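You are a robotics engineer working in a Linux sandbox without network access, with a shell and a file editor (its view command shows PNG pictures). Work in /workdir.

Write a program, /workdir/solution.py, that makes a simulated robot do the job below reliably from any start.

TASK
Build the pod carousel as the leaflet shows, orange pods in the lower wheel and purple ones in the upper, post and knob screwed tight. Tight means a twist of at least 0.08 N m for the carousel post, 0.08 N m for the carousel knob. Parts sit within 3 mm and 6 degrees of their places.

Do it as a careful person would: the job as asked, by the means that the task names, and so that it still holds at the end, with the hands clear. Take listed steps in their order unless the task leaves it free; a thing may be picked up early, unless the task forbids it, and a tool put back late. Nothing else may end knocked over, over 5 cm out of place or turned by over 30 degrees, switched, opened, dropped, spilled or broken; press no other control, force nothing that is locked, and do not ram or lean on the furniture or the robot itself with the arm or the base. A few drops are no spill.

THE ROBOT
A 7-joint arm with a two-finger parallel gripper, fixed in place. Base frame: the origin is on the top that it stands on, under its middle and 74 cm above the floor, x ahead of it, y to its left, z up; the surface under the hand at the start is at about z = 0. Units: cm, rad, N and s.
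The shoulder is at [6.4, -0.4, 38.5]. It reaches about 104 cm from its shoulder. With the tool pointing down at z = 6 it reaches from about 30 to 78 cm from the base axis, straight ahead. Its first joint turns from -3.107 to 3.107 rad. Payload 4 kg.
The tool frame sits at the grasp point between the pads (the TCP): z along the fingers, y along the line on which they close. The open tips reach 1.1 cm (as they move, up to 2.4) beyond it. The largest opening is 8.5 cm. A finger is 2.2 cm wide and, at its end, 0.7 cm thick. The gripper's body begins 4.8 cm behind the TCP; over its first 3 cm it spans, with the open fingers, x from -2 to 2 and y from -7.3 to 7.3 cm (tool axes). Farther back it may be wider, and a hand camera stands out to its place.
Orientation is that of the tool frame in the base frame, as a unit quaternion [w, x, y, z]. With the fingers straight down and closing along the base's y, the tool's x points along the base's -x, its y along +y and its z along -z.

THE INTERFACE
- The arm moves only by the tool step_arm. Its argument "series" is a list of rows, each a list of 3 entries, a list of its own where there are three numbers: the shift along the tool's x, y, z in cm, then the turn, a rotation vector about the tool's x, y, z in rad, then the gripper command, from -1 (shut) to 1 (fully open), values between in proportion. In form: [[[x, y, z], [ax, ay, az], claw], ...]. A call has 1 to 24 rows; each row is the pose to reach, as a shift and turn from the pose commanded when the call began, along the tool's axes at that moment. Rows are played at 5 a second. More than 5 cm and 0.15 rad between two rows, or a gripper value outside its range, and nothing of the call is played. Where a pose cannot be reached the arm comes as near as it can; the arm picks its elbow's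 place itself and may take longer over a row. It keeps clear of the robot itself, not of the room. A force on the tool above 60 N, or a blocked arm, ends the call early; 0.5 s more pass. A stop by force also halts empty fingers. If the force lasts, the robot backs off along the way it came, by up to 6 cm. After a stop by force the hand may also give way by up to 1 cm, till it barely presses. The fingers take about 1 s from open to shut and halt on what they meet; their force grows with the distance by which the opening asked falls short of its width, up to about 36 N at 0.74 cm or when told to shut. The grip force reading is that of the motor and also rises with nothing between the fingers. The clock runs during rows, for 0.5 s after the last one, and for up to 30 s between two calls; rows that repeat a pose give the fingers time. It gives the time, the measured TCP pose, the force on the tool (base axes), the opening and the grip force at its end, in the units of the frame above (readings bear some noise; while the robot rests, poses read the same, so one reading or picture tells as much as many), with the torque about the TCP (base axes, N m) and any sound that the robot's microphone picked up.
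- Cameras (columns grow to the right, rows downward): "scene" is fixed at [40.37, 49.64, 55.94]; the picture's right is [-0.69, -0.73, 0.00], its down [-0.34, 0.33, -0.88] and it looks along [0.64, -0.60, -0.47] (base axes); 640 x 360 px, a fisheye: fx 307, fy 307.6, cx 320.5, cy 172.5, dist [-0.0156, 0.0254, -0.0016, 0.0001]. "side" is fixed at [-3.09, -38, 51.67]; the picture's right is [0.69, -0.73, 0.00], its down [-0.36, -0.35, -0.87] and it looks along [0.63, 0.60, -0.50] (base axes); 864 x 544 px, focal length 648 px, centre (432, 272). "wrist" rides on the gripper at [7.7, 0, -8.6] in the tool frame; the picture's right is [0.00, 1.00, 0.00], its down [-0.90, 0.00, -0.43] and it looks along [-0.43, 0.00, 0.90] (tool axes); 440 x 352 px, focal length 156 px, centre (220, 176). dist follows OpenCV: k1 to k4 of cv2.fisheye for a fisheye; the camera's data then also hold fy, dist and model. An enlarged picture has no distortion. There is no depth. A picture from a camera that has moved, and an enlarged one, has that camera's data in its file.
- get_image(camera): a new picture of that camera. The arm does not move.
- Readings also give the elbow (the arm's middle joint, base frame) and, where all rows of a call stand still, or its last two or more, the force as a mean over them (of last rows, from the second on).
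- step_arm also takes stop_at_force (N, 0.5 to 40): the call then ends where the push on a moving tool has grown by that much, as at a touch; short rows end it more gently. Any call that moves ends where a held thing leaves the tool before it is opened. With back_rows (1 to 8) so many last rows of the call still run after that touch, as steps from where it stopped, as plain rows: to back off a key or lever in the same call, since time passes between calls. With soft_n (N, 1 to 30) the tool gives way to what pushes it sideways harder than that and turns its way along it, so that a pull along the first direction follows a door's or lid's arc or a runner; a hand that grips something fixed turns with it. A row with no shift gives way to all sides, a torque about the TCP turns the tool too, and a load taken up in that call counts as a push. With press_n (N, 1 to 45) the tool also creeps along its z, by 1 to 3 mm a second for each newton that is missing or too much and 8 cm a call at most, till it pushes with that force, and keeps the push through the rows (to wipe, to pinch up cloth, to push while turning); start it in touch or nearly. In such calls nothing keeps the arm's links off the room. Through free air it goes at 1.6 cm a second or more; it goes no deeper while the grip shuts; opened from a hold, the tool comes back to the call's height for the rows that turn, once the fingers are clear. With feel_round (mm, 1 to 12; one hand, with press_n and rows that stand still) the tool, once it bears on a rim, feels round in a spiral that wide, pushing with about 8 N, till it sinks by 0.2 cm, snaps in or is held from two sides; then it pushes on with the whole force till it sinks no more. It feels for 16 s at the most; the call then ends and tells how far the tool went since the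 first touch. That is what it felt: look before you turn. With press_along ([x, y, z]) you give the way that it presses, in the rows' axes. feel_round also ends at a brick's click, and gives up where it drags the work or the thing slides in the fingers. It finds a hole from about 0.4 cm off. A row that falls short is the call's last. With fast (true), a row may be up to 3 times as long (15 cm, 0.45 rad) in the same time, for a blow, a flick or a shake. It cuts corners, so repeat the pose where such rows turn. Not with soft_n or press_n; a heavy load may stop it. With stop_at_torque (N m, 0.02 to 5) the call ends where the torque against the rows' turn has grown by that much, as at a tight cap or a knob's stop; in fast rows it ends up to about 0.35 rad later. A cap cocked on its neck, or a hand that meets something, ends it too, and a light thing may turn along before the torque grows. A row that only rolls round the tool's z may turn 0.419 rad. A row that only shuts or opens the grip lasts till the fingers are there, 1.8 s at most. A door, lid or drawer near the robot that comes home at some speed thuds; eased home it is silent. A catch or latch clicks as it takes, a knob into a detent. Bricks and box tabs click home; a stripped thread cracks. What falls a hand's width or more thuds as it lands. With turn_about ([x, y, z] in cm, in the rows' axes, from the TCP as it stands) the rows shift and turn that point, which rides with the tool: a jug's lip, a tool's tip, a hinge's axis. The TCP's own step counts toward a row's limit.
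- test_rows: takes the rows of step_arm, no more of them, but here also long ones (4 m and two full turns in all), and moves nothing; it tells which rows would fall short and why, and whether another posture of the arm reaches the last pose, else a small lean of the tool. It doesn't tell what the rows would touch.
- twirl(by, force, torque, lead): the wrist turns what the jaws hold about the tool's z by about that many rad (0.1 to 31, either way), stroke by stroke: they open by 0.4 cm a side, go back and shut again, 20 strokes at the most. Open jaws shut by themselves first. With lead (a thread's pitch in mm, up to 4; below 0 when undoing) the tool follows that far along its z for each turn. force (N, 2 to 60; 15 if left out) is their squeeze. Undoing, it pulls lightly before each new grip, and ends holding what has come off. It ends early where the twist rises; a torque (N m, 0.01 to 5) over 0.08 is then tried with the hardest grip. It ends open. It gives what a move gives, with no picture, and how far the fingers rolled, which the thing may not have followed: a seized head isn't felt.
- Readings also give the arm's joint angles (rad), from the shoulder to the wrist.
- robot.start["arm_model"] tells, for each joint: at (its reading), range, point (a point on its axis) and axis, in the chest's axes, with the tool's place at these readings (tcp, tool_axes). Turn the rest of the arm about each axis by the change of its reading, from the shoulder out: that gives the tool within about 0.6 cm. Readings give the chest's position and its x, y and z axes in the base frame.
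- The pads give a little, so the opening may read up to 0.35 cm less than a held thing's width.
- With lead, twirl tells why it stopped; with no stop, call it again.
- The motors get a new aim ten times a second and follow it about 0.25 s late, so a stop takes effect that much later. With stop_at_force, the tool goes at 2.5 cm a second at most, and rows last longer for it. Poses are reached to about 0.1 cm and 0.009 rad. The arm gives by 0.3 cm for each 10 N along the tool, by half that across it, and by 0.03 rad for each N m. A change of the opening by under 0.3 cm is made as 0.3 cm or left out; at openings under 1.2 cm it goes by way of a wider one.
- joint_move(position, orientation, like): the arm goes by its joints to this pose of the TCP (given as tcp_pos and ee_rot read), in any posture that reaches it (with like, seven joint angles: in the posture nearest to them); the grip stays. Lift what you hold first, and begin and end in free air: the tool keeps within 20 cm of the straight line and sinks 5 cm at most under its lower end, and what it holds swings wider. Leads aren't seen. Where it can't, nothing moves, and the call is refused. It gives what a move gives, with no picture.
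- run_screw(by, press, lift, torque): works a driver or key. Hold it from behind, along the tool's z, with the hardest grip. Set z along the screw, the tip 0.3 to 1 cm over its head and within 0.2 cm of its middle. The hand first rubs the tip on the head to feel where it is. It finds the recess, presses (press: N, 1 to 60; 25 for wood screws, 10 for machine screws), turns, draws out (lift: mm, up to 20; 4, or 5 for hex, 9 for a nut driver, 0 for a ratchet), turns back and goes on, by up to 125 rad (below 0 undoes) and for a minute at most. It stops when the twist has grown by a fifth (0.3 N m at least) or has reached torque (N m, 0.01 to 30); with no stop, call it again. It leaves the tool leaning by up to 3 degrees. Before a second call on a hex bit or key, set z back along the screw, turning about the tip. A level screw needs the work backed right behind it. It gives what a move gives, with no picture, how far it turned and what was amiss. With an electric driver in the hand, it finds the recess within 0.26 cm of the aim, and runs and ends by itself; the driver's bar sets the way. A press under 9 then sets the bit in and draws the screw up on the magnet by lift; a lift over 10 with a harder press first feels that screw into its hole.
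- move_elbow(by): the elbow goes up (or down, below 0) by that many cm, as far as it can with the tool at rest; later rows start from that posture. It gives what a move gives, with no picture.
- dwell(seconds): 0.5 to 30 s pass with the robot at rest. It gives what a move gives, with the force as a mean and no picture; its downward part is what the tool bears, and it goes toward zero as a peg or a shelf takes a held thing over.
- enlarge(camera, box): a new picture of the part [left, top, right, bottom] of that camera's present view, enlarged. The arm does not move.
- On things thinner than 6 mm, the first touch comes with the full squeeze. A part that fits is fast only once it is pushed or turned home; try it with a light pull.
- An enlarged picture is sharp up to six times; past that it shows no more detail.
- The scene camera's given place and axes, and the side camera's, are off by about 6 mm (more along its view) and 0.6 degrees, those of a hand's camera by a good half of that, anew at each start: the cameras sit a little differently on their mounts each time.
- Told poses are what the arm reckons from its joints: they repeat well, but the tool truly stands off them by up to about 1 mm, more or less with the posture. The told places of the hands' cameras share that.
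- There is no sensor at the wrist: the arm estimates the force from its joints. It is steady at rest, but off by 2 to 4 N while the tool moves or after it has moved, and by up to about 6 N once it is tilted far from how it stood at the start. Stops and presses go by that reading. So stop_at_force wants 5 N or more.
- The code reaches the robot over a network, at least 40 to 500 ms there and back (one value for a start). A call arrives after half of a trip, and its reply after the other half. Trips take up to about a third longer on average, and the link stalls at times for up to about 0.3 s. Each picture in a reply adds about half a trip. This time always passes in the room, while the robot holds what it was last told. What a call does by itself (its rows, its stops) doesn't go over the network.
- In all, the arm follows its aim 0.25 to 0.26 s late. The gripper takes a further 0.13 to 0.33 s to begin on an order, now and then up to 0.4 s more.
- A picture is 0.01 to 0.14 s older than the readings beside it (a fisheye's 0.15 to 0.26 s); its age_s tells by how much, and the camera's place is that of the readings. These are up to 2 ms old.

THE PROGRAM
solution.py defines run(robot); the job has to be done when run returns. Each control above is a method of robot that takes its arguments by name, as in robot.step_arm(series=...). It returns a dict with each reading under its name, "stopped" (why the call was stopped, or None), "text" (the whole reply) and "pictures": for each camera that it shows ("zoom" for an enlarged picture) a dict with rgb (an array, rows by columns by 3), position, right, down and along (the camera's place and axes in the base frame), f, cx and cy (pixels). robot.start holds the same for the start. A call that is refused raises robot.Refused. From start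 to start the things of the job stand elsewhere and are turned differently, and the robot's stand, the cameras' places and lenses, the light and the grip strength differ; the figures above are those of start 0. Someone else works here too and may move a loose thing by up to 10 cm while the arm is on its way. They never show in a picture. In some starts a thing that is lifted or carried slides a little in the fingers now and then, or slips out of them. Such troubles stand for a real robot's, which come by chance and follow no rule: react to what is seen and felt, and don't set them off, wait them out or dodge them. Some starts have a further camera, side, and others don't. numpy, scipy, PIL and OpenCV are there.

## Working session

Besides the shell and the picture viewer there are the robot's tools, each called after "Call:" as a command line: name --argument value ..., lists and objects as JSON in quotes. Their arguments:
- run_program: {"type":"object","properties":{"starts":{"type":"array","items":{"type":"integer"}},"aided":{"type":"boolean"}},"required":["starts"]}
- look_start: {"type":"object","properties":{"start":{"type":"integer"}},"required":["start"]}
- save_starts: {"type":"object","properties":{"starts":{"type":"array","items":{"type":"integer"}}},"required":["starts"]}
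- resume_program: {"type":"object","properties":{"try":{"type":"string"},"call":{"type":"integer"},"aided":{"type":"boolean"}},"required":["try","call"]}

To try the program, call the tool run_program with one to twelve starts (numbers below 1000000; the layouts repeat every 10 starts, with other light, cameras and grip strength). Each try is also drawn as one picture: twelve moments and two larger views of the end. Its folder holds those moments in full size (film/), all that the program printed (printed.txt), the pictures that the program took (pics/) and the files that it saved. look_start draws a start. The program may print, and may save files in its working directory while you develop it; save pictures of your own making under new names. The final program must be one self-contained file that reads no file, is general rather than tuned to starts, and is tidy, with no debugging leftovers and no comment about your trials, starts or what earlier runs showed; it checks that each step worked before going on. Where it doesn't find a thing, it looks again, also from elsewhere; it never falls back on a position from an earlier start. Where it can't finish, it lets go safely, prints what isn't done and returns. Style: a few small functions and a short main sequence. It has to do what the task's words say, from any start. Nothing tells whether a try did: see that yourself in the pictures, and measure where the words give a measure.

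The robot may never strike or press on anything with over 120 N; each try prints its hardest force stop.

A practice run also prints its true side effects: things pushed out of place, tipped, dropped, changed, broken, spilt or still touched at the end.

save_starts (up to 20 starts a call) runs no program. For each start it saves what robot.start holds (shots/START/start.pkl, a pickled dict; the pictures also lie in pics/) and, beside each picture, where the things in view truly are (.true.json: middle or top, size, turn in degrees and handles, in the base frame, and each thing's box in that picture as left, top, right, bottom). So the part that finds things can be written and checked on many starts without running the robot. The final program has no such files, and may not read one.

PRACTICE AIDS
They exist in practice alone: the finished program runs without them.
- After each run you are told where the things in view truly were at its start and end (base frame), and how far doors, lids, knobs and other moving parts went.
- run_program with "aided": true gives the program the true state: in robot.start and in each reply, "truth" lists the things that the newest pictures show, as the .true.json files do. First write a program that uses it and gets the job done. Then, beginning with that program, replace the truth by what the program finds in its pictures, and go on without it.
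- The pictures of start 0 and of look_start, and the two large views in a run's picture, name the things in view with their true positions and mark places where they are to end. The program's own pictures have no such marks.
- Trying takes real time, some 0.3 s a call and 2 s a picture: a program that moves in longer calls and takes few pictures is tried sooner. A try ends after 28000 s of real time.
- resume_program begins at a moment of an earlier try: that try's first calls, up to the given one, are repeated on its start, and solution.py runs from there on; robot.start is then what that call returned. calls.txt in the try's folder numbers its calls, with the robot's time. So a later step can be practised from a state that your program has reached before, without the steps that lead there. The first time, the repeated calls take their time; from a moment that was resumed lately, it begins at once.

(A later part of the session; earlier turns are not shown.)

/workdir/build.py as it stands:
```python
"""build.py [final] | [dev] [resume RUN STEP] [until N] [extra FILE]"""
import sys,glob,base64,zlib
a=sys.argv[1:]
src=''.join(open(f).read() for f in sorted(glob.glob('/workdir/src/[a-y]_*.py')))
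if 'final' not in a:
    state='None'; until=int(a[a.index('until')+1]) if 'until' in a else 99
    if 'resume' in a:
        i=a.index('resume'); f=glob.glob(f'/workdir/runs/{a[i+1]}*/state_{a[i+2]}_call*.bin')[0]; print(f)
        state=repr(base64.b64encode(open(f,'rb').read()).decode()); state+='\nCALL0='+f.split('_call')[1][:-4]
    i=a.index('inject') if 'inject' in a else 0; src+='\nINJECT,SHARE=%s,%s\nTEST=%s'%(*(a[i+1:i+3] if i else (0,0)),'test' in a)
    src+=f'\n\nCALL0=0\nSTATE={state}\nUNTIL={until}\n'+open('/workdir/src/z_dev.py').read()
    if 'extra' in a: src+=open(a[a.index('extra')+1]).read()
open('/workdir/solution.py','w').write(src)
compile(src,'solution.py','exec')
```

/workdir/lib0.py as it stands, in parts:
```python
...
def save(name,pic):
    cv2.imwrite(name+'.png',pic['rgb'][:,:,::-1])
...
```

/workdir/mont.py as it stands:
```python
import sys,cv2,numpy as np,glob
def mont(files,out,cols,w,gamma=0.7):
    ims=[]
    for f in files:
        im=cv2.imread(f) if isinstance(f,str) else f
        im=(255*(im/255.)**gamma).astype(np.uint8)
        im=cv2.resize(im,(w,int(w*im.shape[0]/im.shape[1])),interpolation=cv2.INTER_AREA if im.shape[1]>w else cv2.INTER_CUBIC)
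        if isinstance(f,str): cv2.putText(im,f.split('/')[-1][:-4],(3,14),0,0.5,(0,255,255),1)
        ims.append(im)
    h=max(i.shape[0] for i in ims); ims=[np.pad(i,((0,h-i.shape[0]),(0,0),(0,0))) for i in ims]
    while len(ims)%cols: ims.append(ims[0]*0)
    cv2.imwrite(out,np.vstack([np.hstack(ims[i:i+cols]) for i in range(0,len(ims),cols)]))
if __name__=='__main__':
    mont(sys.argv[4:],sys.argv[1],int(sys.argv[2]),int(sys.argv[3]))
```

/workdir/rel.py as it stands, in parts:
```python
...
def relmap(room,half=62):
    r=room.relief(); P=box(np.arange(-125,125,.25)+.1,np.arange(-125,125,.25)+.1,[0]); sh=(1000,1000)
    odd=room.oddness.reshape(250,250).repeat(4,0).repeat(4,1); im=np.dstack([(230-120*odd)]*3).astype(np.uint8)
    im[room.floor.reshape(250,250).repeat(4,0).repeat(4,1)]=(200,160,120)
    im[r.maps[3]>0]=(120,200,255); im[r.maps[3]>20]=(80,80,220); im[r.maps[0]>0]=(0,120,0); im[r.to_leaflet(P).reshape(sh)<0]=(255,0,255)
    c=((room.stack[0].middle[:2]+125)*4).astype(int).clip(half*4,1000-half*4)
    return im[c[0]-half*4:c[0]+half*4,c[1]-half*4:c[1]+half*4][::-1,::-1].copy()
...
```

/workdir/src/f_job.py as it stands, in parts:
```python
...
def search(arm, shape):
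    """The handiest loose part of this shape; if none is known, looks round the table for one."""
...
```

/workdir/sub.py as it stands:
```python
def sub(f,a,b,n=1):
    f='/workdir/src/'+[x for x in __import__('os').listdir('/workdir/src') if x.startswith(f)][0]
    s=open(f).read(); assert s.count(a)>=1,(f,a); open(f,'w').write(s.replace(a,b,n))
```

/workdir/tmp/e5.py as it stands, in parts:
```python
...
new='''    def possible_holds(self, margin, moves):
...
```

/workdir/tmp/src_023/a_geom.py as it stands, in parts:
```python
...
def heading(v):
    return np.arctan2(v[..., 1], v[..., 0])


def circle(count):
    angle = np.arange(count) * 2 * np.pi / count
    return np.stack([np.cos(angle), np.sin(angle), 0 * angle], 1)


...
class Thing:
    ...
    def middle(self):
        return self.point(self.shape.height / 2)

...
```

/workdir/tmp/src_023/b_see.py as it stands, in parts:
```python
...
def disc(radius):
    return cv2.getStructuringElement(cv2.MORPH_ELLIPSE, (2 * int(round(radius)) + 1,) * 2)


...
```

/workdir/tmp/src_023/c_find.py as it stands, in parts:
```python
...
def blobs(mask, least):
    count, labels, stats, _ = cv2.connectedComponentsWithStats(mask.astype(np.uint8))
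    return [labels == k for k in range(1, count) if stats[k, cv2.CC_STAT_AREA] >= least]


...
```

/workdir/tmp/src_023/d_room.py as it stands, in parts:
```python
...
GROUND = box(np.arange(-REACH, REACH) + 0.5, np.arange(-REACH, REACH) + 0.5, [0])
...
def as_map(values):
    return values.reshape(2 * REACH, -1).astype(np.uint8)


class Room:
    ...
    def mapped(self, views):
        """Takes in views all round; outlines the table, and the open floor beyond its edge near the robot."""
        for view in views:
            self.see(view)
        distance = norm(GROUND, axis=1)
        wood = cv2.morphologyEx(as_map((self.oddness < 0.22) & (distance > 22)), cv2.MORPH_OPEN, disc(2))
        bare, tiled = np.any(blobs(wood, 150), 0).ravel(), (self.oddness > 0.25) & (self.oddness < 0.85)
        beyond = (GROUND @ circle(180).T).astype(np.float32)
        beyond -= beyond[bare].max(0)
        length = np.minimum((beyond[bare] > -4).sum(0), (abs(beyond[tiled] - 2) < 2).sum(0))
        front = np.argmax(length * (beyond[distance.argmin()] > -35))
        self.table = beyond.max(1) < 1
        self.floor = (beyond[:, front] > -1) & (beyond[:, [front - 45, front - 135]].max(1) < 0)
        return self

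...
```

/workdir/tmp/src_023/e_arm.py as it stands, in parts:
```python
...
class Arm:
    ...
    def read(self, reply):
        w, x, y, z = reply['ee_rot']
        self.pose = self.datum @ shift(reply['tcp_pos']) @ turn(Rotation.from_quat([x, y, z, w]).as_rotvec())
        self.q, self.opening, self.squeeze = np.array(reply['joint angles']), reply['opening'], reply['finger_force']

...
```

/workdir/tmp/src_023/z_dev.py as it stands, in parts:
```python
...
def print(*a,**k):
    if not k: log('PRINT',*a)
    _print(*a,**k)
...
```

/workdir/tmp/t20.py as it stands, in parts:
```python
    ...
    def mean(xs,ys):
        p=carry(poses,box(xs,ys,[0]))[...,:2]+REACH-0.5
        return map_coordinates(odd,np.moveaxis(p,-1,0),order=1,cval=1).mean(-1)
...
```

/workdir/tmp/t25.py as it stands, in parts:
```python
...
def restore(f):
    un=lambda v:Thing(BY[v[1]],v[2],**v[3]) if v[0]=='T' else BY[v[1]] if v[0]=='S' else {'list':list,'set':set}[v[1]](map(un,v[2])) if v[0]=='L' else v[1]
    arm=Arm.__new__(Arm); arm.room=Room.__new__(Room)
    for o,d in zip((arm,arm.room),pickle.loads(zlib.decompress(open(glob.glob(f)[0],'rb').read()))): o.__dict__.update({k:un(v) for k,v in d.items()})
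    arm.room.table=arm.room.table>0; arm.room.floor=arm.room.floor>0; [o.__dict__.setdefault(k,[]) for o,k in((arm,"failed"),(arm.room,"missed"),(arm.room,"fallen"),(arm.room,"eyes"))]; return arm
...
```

```bash
cd /workdir && cat lib.py; cat rel.py; export OMP_NUM_THREADS=1; python - <<'E'
from PIL import Image
a=[Image.open('runs/027_start164/film/'+n) for n in ('04_195s.png','05_246s.png','06_350s.png')]
b=Image.open('runs/027_start164/pics/000_side.png')
W=Image.new('RGB',(1280,904))
W.paste(a[0],(0,0));W.paste(a[1],(640,0));W.paste(a[2].resize((416,234)),(864,360));W.paste(b,(0,360))
W.save('tmp/a.png')
E
```

```text
exec(open('/workdir/v.py').read().split("\nif __name__")[0])
exec(open('/workdir/tmp/t25.py').read().split("\nif __name__")[0].split("\n",1)[1])
import re
def wire(im,v,B,k,col):
    for a in B:
        for b in B:
            if (abs(a-b)>1e-6).sum()==1:
                P=np.linspace(a,b,30); z=carry(inv(v.camera),P)[:,2]; u=((v.project(P[z>3])+.5)*k).astype(np.int32)
                if len(u)>1: cv2.polylines(im,[u],False,col,1,cv2.LINE_AA)
def tagged(runs,tag):
    for run in runs:
        for d in sorted(glob.glob(f'/workdir/runs/{run}*')):
            if not os.path.exists(d+'/views.pkl'): continue
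            R=load(d.split('/')[-1])
            for l in open(d+'/trace.txt'):
                m=re.search(r'= (%s) .*?pic(\d+)'%tag,l)
                if m and int(m[2]) in R: r=R[int(m[2])]; r['run']=d.split('/')[-1]; r['tag']=m[1]; yield r
def true_of(r,th):
    c=[t for t in r['truth'] if NAMES.get(t['name']) is th.shape]
    return min(c,key=lambda t:norm(th.middle-t['centre'])) if c else None
def at_view(run,pic,step=None):
    r=load(run)[pic]; arm=restore(f'/workdir/runs/{run}*/state_{step or r["step"]}_*')
    arm.room.loose=[Thing(BY[n],p,.5) for n,p in r['loose']]; arm.room.stack=[Thing(BY[n],p,.5) for n,p in r['stack']]
    arm.aim=arm.pose=r['tool']; arm.q=joints(arm.aim); arm.opening=r['opening']
    arm.held=Thing(BY[r['load'][0][0]],inv(r['tool'])@r['load'][0][1]) if r['load'] else None
    return arm
"""rel.py RUN:STEP ... -> tmp/a.png relief maps"""
exec(open('/workdir/tmp/t25.py').read().split("if __name__")[0])
def relmap(room,half=62):
    r=room.relief(); P=box(np.arange(-125,125,.25)+.1,np.arange(-125,125,.25)+.1,[0]); sh=(1000,1000)
    odd=room.oddness.reshape(250,250).repeat(4,0).repeat(4,1); im=np.dstack([(230-120*odd)]*3).astype(np.uint8)
    im[room.floor.reshape(250,250).repeat(4,0).repeat(4,1)]=(200,160,120)
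    im[r.maps[3]>0]=(120,200,255); im[r.maps[3]>20]=(80,80,220); im[r.maps[0]>0]=(0,120,0); im[r.to_leaflet(P).reshape(sh)<0]=(255,0,255)
    c=((room.stack[0].middle[:2]+125)*4).astype(int).clip(half*4,1000-half*4)
    return im[c[0]-half*4:c[0]+half*4,c[1]-half*4:c[1]+half*4][::-1,::-1].copy()
if __name__=='__main__':
    ims=[]
    for a in sys.argv[1:]:
        run,step=a.split(':'); im=relmap(restore(f'runs/{run}*/state_{step}_*').room); cv2.putText(im,a,(5,20),0,.7,(0,0,0),2); ims.append(im)
    mont(ims,'/workdir/tmp/a.png',min(5,len(ims)),380 if len(ims)>4 else 500)
```

View /workdir/tmp/a.png

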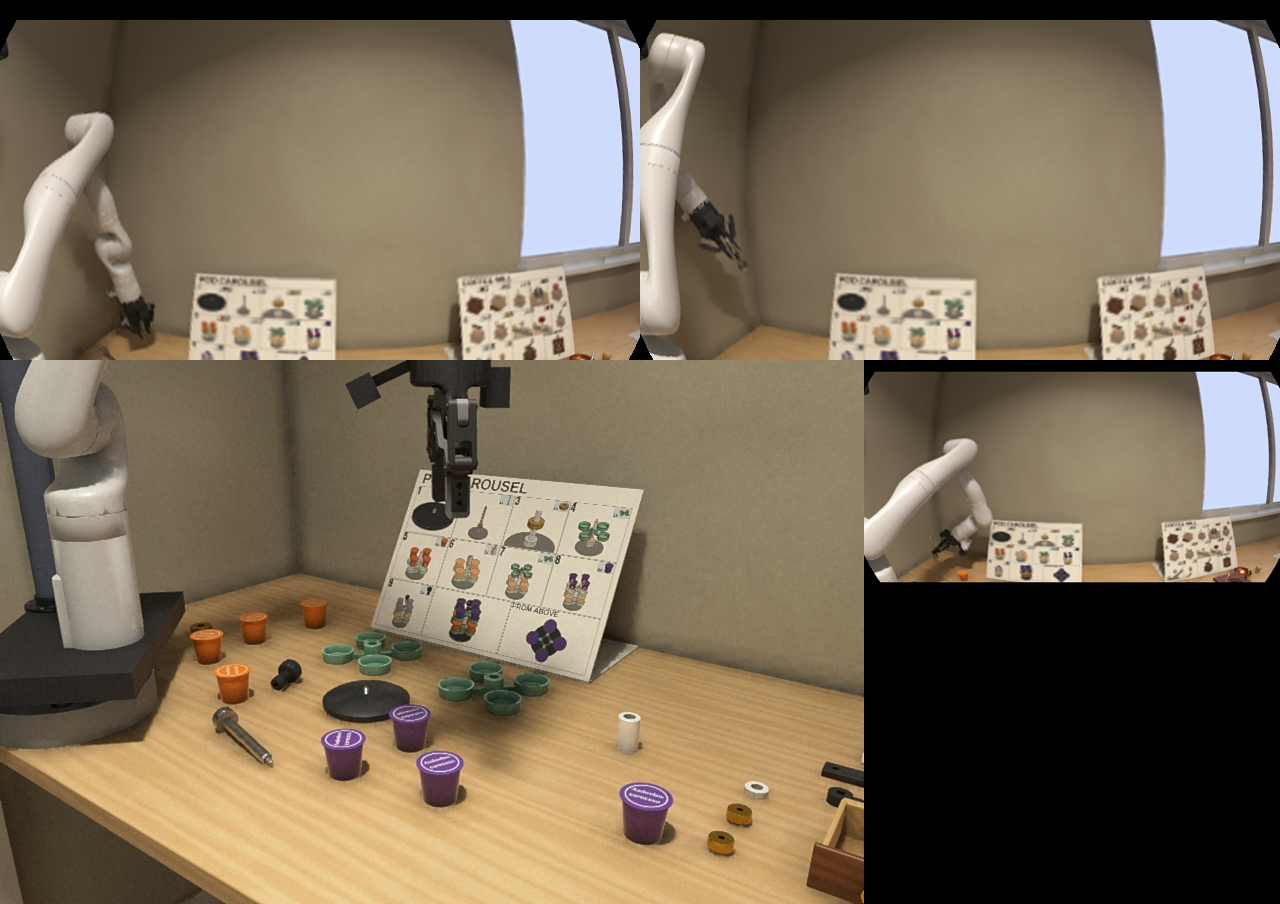

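```bash
cd /workdir && export OMP_NUM_THREADS=1; sed -n 40,95p runs/027_start164/trace.txt | cut -c1-230; python rel.py 027_start164:1 027_start164:2; cat tmp/t25.py | head -30
```

```text
43 110    = confirm <post [ 24.61 -13.98   1.12] m0.55> pic24 m0.55 err[0.11 0.02 0.02] tilt 94/94
43 110   = examine <post [ 24.61 -13.98   1.12] m0.55> 
43 110   plan_grasp <post [ 24.61 -13.98   1.12] m0.55> 24
43 110   = plan_grasp [ 23.42 -11.     3.27] yaw121 lean-5 o3.0 
44 115   . step_  p [38.79 -2.14 32.02] F [ 0.1 -1.2  0.6] o 8.52 g 0.1 
45 129   . joint  p [ 23.41 -10.97  32.  ] F [-0.1 -1.9  0.7] o 8.52 g 0.0 
46 132   . step_  p [ 23.37 -11.02  10.17] F [-1.4 -0.7  0.6] o 8.52 g 0.0 
47 134   . step_  p [ 23.41 -11.02  10.27] F [-0.5 -0.6  1.2] o 3.04 g 0.0 
47 134   confirm <post [ 24.61 -13.98   1.12] m0.55>
49 134   = confirm <post [ 24.57 -14.01   1.12] m0.55> pic26 m0.55 err[ 0.07 -0.01  0.02] tilt 94/94
49 134   plan_grasp <post [ 24.57 -14.01   1.12] m0.55> 24
49 134   = plan_grasp [ 23.38 -11.03   3.27] yaw121 lean-5 o3.0 
49 134  = approach (<post [ 24.57 -14.01   1.12] m0.55>, [ 23.38 -11.03   3.27] yaw121 lean-5 o3.0) 
49 134  take <post [ 24.57 -14.01   1.12] m0.55> [ 23.38 -11.03   3.27] yaw121 lean-5 o3.0
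50 137   . step_ stop_at_force=7 p [ 23.41 -11.06   7.2 ] F [ 0.6 -1.2  1. ] o 3.04 g 0.0 
51 140   . step_ stop_at_force=7 p [ 23.41 -11.03   3.23] F [ 0.5 -0.2  2.3] o 3.04 g 0.0 
52 142   . step_  p [ 23.41 -11.02   3.25] F [0.9 0.7 2.8] o 1.36 g 32.9 
53 143   . step_  p [ 23.33 -11.05   5.82] F [ 0.1  0.9 -1. ] o 1.36 g 32.8 
53 143  set_aside
53 143   bring
54 146    . step_  p [ 23.36 -11.06  36.01] F [-0.5 -1.  -2.5] o 1.36 g 32.7 
55 150    . joint  p [22.37  7.81 36.01] F [ 0.4 -0.7 -1.2] o 1.36 g 32.7 
56 152    . joint  p [21.38 26.66 36.03] F [ 1.1  1.4 -0.2] o 1.36 g 32.8 
57 154    . joint  p [20.36 45.42 35.96] F [-0.4  0.1 -0.4] o 1.36 g 33.1 
57 154    check_hold
58 154     measure 0.47 0.42 0.41
59 154     measure 0.48 0.43 0.42
59 154    = check_hold 0.00 pic28 hold [-2.95  0.    2.46] axis [-0.99  0.03  0.15] err[ 0.01 -0.02  0.17] tilt 94/95
60 175    . step_ stop_at_force=10 p [20.34 45.44  5.77] F [-0.8 -0.3  0. ] o 1.36 g 33.0 
60 175   = bring ([18.93 48.51  1.57] yaw113 lean-86, False) 
60 175   check_hold
61 175    measure 0.48 0.42 0.41
62 175    measure 0.51 0.46 0.44
62 175   = check_hold 0.00 pic30 hold [-2.95  0.    2.46] axis [-0.99  0.03  0.15] err[-0.02  0.    0.18] tilt 94/95
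62 175   bring
62 175   = bring ([18.93 48.51  1.57] yaw113 lean-86, True) 
62 175   lower [18.93 48.51  1.57] yaw113 lean-86 -1.00 7
63 185    TRUTH carousel post [21.5, 42.5, 1.6] tilt 95 nearest known [24.5, -14.0, 1.1]
63 185    . step_ stop_at_force=7 p [20.32 45.43  3.98] F [ 0.2 -0.3  0.7] o 1.36 g 33.1 
64 188    TRUTH carousel post [21.5, 42.5, 1.1] tilt 94 nearest known [21.5, 42.5, 1.6]
64 188    . step_ stop_at_force=6 p [20.33 45.46  3.45] F [ 0.  -0.3  1.7] o 1.36 g 32.7 stopped in row 8: the force on the tool changed by as much as was asked; the commanded pose now lies on the row's line, as far along as the t
64 188   = lower 0.11 
64 188   release 7.00
65 189    . step_  p [20.34 45.45  3.45] F [-0.6 -0.2  0.6] o 2.2 g 0.0 
66 190    . step_  p [20.36 45.35 10.48] F [-0.8  1.   0.2] o 2.2 g 0.0 
66 190  ======== advance 1 post cpu 42
66 190  in_the_way
66 190  approach post None
66 190   search post
66 190   = search <post [21.5  42.5   1.12] m0.50> 
66 190   plan_grasp <post [21.5  42.5   1.12] m0.50> 6
66 190   = plan_grasp [21.74 41.93  2.38] yaw113 lean60 o3.0 
67 193   . step_  p [20.29 45.41 14.01] F [ 1.   0.6 -2.1] o 2.2 g 0.1 
68 195   . joint  p [34.18 45.33  7.95] F [-1.7  0.3  0.4] o 2.2 g 0.0 
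69 198   . joint  p [32.73 44.42  6.17] F [-0.3  0.1  0.3] o 2.2 g 0.1 
70 201   . joint  p [21.68 41.91 14.07] F [-0.1 -0.1 -0.7] o 2.2 g 0.1 
exec(open('dv.py').read())
import zlib
BY={s.name:s for s in SHAPES}
def restore(f):
    un=lambda v:Thing(BY[v[1]],v[2],**v[3]) if v[0]=='T' else BY[v[1]] if v[0]=='S' else {'list':list,'set':set}[v[1]](map(un,v[2])) if v[0]=='L' else v[1]
    arm=Arm.__new__(Arm); arm.room=Room.__new__(Room)
    for o,d in zip((arm,arm.room),pickle.loads(zlib.decompress(open(glob.glob(f)[0],'rb').read()))): o.__dict__.update({k:un(v) for k,v in d.items()})
    arm.room.table=arm.room.table>0; arm.room.floor=arm.room.floor>0; [o.__dict__.setdefault(k,[]) for o,k in((arm,"failed"),(arm.room,"missed"),(arm.room,"fallen"),(arm.room,"eyes"))]; return arm
def desc(T): return '%s yaw%d lean%d'%(T[:3,3].round(1),np.degrees(heading(np.cross(Z,T[:3,1]))),np.degrees(np.arctan2(T[2,0],-T[2,2])).round())
if __name__=='__main__':
    arm=restore('runs/011*/state_2_*'); p=search(arm,BEARING)
    for lim in (6,12,24,48):
        t0=time.time(); t,o=plan_grasp(arm,p,lim); r=arm.room.relief()
        print(lim,round(time.time()-t0,1),o and (desc(t),o,r.to_leaflet(carry(t,hand_points(round(o,1)))).min(),rate(r,t[None],o,7)))
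    arm=restore('runs/011*/state_1_*'); p=search(arm,POST); s=table_seats(arm.room,p,0); print([(P[:2,3].round().tolist(),float(c.round(1))) for P,c in zip(s.poses[::12],s.costs[::12])])
    arm.opening=2.2
    arm.aim=arm.pose=shift([45.89,-36.01,11.15])@pointing(heading(np.array([.6,-1.45])),64*DEG); arm.q=joints(arm.aim); print(arm.q)
    for yaw in(-105,29):
        t0=time.time(); st,w=arm.route(shift([46.5,-37.5,17.35])@pointing(yaw*DEG,0)); w0=np.vstack([joints(st),w])
        print(round(time.time()-t0,1),st[:3,3],[desc(tool_at(q)) for q in w],arm.room.relief().danger(carry(tool_at(np.linspace(w0[:-1],w0[1:],9).reshape(-1,7)),arm.body())))
```

View /workdir/tmp/a.png

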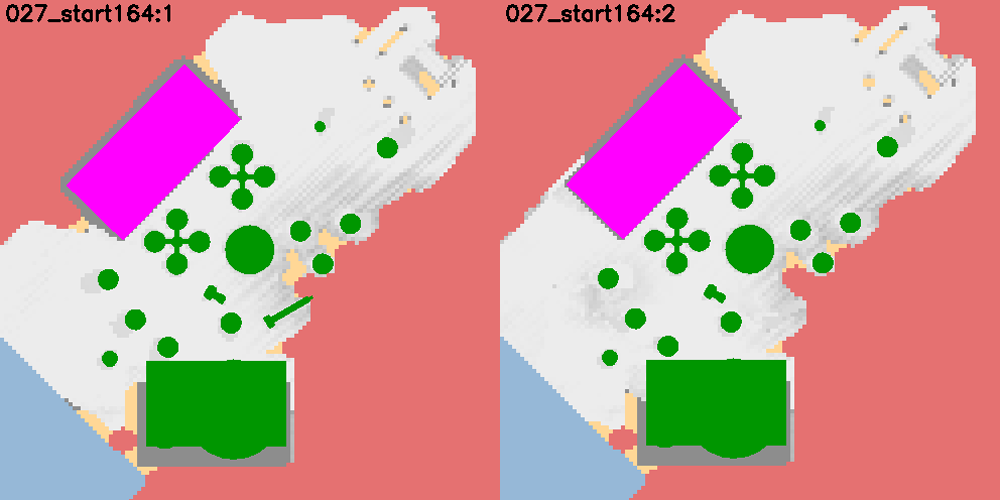

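```bash
cd /workdir && export OMP_NUM_THREADS=1; cat > tmp/t80.py <<'E'
exec(open('/workdir/tmp/t25.py').read().split("if __name__")[0])
import re
rows=[]
for f in sorted(glob.glob('runs/0[12]*/state_1_*')):
    try: room=restore(f).room
    except Exception as e: print(f,e); continue
    start=int(re.search(r'start(\d+)',f)[1])
    self=room; distance = norm(GROUND, axis=1)
    wood = cv2.morphologyEx(as_map((self.oddness < 0.22) & (distance > 22)), cv2.MORPH_OPEN, disc(2))
    bare, tiled = np.any(blobs(wood, 150), 0).ravel(), (self.oddness > 0.25) & (self.oddness < 0.85)
    beyond = (GROUND @ circle(180).T).astype(np.float32)
    beyond -= beyond[bare].max(0)
    length = np.minimum((beyond[bare] > -4).sum(0), (abs(beyond[tiled] - 2) < 2).sum(0))
    front = np.argmax(length * (beyond[distance.argmin()] > -35))
    lf=[round(np.degrees(heading(-p[:3,1]))%360) for p in room.leaflets]
    rows.append((start%10,start,f.split('/')[1],front*2,lf,round(float(-beyond[distance.argmin(),front])),length[front],room.stack[0].middle[:2].round(),round(np.degrees(heading(-room.stack[0].middle))%360)))
for r in sorted(rows,key=lambda r:r[:2]): print(*r)
E
python tmp/t80.py
```

```text
Traceback (most recent call last):
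  File "/workdir/tmp/t80.py", line 15, in <module>
    lf=[round(np.degrees(heading(-p[:3,1]))%360) for p in room.leaflets]
                                                          ^^^^^^^^^^^^^
AttributeError: 'Room' object has no attribute 'leaflets'
```

```bash
cd /workdir && export OMP_NUM_THREADS=1; sed -i 's/for p in room.leaflets\]/for p in getattr(room,"leaflets",[])]/; s/runs\/0\[12\]\*/runs\/02*/' tmp/t80.py; python tmp/t80.py
```

```text
0 100 020_start100 134 [135] 12 284 [53. 17.] 198
0 120 022_start120 134 [135] 12 298 [53. 17.] 198
0 130 023_start130 136 [135] 10 292 [53. 17.] 198
0 150 026_start150 134 [135] 12 302 [53. 17.] 198
0 160 027_start160 136 [135] 9 292 [53. 17.] 198
1 101 020_start101 136 [135] 10 239 [51. 12.] 193
1 111 022_start111 134 [135] 12 244 [51. 12.] 193
1 121 022_start121 136 [135] 10 187 [51. 12.] 193
1 131 023_start131 136 [135] 10 249 [51. 12.] 193
1 151 026_start151 136 [135] 10 233 [51. 12.] 193
1 161 027_start161 134 [135] 11 250 [51. 12.] 193
2 102 020_start102 134 [135] 17 321 [53. 23.] 203
2 112 022_start112 134 [135] 17 327 [53. 23.] 203
2 122 022_start122 134 [135] 17 330 [53. 23.] 203
2 132 023_start132 134 [135] 17 271 [53. 23.] 203
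2 152 026_start152 134 [135] 17 298 [53. 23.] 203
2 162 027_start162 134 [135] 17 319 [53. 23.] 203
3 103 020_start103 136 [135] 15 294 [52. 21.] 202
3 113 022_start113 134 [135] 17 312 [52. 21.] 202
3 123 023_start123 136 [135] 14 316 [52. 21.] 202
3 133 023_start133 134 [135] 17 312 [52. 21.] 202
3 153 025_start153 134 [135] 17 290 [52. 21.] 202
3 163 025_start163 134 [135] 17 269 [52. 21.] 202
4 104 020_start104 224 [226] 9 196 [40. -4.] 174
4 114 022_start114 136 [226] 29 157 [40. -4.] 174
4 124 023_start124 138 [226] 27 142 [40. -4.] 174
4 134 023_start134 226 [226] 10 196 [40. -4.] 174
4 154 026_start154 224 [226] 9 206 [40. -4.] 175
4 164 027_start164 136 [226] 28 138 [40. -4.] 174
5 105 020_start105 46 [45] 10 180 [ 16. -51.] 108
5 115 022_start115 44 [45] 13 189 [ 16. -51.] 108
5 125 023_start125 44 [45] 12 195 [ 16. -51.] 108
5 155 026_start155 44 [45] 13 193 [ 16. -51.] 108
5 165 027_start165 44 [45] 12 199 [ 16. -51.] 108
6 106 020_start106 136 [134] 10 237 [52. 11.] 192
6 116 022_start116 134 [134] 12 236 [52. 11.] 192
6 126 023_start126 136 [134] 10 253 [52. 11.] 192
6 156 025_start156 136 [134] 10 236 [52. 11.] 192
6 166 025_start166 136 [134] 10 221 [52. 11.] 192
6 176 025_start176 134 [134] 12 229 [52. 11.] 192
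6 186 025_start186 136 [134] 9 250 [52. 11.] 192
6 196 025_start196 136 [134] 10 219 [52. 11.] 192
6 206 026_start206 134 [134] 12 152 [52. 11.] 192
7 107 020_start107 136 [135] 9 236 [53. 10.] 191
7 117 022_start117 136 [135] 9 250 [53. 10.] 191
7 127 023_start127 136 [136] 10 253 [53. 10.] 191
7 157 025_start157 136 [135] 10 249 [53. 10.] 191
7 167 025_start167 136 [136] 10 243 [52. 10.] 191
7 177 025_start177 136 [135] 9 253 [53. 10.] 191
7 187 025_start187 136 [135] 10 249 [53. 10.] 191
7 197 025_start197 136 [135] 9 249 [53. 10.] 191
8 108 020_start108 134 [135] 17 294 [48. 18.] 201
8 118 022_start118 134 [136] 17 324 [48. 18.] 201
8 128 023_start128 134 [136] 17 294 [48. 18.] 201
8 158 026_start158 134 [136] 17 303 [48. 18.] 201
9 109 020_start109 226 [225] 11 223 [42. -7.] 171
9 119 022_start119 226 [225] 11 231 [42. -7.] 171
9 129 023_start129 226 [225] 11 224 [42. -7.] 171
9 159 026_start159 226 [225] 11 173 [42. -7.] 171
9 169 027_start169 224 [225] 9 213 [42. -7.] 171
```

```bash
cd /workdir && export OMP_NUM_THREADS=1; cp -r src tmp/src_027; python - <<'E'
exec(open('sub.py').read())
sub('d','''        """Takes in views all round; outlines the table, and the open floor beyond its edge near the robot."""''',
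'''        """Takes in views all round; outlines the table, and the open floor beyond the near edge that the leaflet faces."""''')
sub('d','''        front = np.argmax(length * (beyond[distance.argmin()] > -35))
        self.table = beyond.max(1) < 1
        self.floor = (beyond[:, front] > -1) & (beyond[:, [front - 45, front - 135]].max(1) < 0)
''','''        length *= beyond[distance.argmin()] > (-35 if self.leaflets else -22)
        for pose in self.leaflets:
            length *= circle(180) @ pose[:3, 1] < -0.8
        self.table, front = beyond.max(1) < 1, length.argmax()
        self.floor = (beyond[:, front] > -1) & (beyond[:, [front - 45, front - 135]].max(1) < 0) & length.any()
''')
E
cat sub.py; cat dv.py | head -20; python build.py dev
cat > tmp/t81.py <<'E'
exec(open('/workdir/rel.py').read().split("if __name__=='__main__':\n    ims")[0])
import re
ims=[];n=0
for f in sorted(glob.glob('runs/02*/state_1_*')):
    room=restore(f).room; old=room.floor.copy(); room.mapped([])
    ch=(old!=room.floor).mean(); lf=room.leaflets; room.leaflets=[]; keep=room.floor.copy(); room.mapped([]); ch2=(keep!=room.floor).mean(); room.leaflets=lf; room.mapped([])
    n+=1
    if ch>0.002 or ch2>0.002: print(f,round(ch,3),round(ch2,3))
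    if re.search(r'start\d+4/',f): im=relmap(room); cv2.putText(im,f[5:17],(5,20),0,.7,(0,0,0),2); ims.append(im)
print(n); mont(ims,'/workdir/tmp/a.png',3,420)
E
python tmp/t81.py
```

```text
def sub(f,a,b,n=1):
    f='/workdir/src/'+[x for x in __import__('os').listdir('/workdir/src') if x.startswith(f)][0]
    s=open(f).read(); assert s.count(a)>=1,(f,a); open(f,'w').write(s.replace(a,b,n))
import glob,pickle,sys,time,os
exec(''.join(open(f).read() for f in sorted(glob.glob('/workdir/src/[a-y]_*.py'))))
from mont import mont
np.set_printoptions(precision=3,suppress=True,linewidth=170)
def mkview(e,mount=np.eye(4)):
    T=shift(e['p']); T[:3,:3]=e['R']; v=View(e['pic'],T,e['opening'],mount); v.rgb=e['pic']['rgb']; v.truth=e['truth']; v.tag=e['tag']; return v
def overlay(v,things,others=(),k=2,crop=False,col=(0,0,255)):
    im=cv2.resize(v.rgb[:,:,::-1],None,fx=k,fy=k,interpolation=cv2.INTER_CUBIC); U=[]
    for t in things:
        P,n,_=visible_edges(v,[t],[o for o in list(things)+list(others) if o is not t]); u=(v.project(P)+.5)*k-.5; U.append(u)
        for x in u: cv2.circle(im,tuple((x*16).astype(int)),14,col,-1,cv2.LINE_AA,4)
    if crop:
        U=np.vstack(U); c=(U.max(0)+U.min(0))/2; h=int((U.max(0)-U.min(0)).max()/2+15); im=cv2.getRectSubPix(im,(2*h,2*h),tuple(c))
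    return im
NAMES={'carousel foot':FOOT,'carousel post':POST,'brass bearing':BEARING,'pod wheel':WHEEL,'spacer sleeve':SLEEVE,'carousel knob':KNOB,'hazelnut coffee pod':ORANGE,'espresso coffee pod':PURPLE}
def logs(s): return pickle.load(open(f'/workdir/runs/008_start{s}/log.pkl','rb'))
STARTS=(21,22,24,25,26,27,29)
runs/022_start114/state_1_call43.bin 0.415 0.0
runs/023_start124/state_1_call42.bin 0.434 0.0
runs/027_start164/state_1_call36.bin 0.405 0.456
60
```

View /workdir/tmp/a.png

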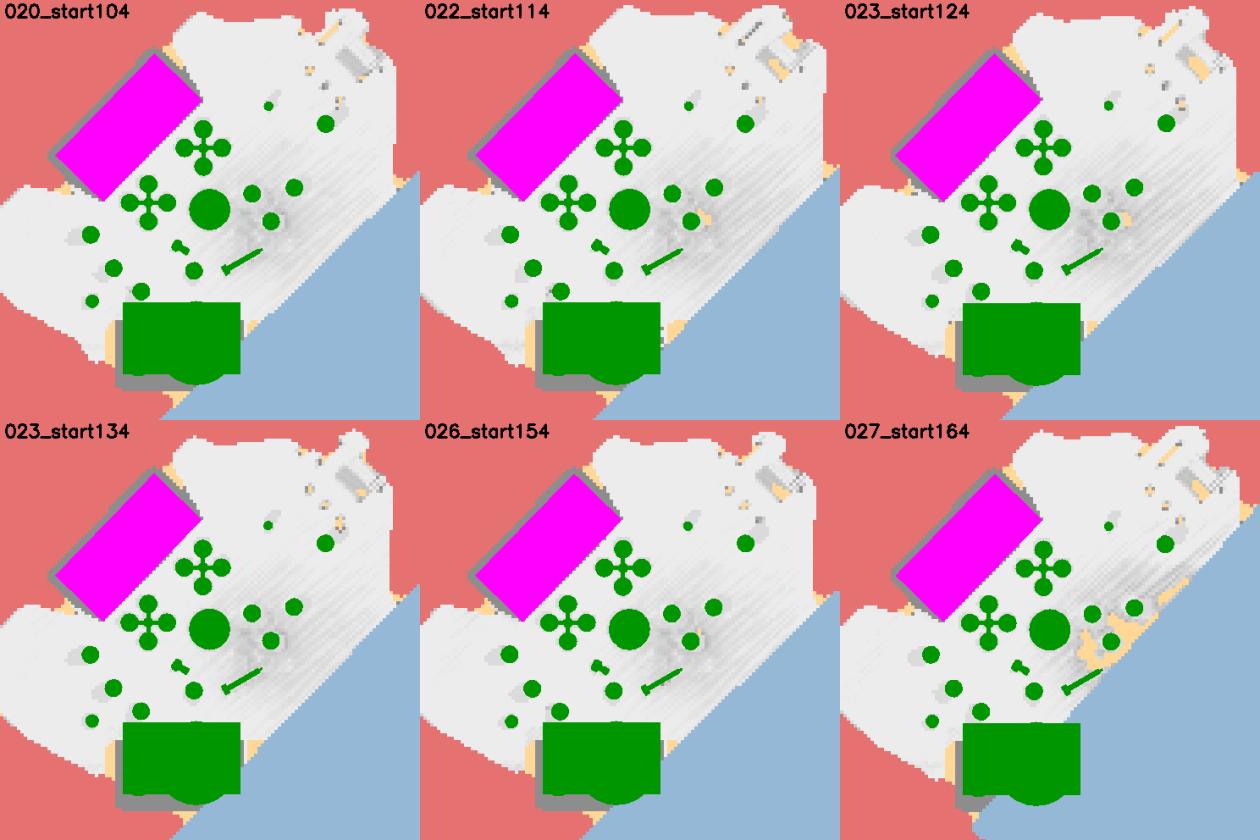

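```bash
cd /workdir && export OMP_NUM_THREADS=1; python build.py final; cp solution.py tmp/final_028.py; wc solution.py; awk 'length>125{print FILENAME": "FNR}' solution.py; python -m pyflakes solution.py 2>&1 | head; python - <<'E'
import ast,re
s=open('solution.py').read(); t=ast.parse(s)
names=[n.name for n in ast.walk(t) if isinstance(n,(ast.FunctionDef,ast.ClassDef))]+[x.id for n in t.body if isinstance(n,ast.Assign) for tg in n.targets for x in ast.walk(tg) if isinstance(x,ast.Name)]+[a.asname or a.name for n in t.body if isinstance(n,(ast.Import,ast.ImportFrom)) for a in n.names]
print('unused',[n for n in names if len(re.findall(r'\b'+n+r'\b',s))<2])
exec(compile(s,'s','exec'),{'__name__':'x'})
print(re.findall(r'open\(|truth|pickle|print\(.*',s))
E
```

```text
 1724 10943 85428 solution.py
python3.13: No module named pyflakes
unused ['run']
["print('Trying again:', trouble)", "print(f'Not finished: {trouble}. Not mounted:', ', '.join(shape.name for shape in still_to_do(arm.room.stack)))"]
```

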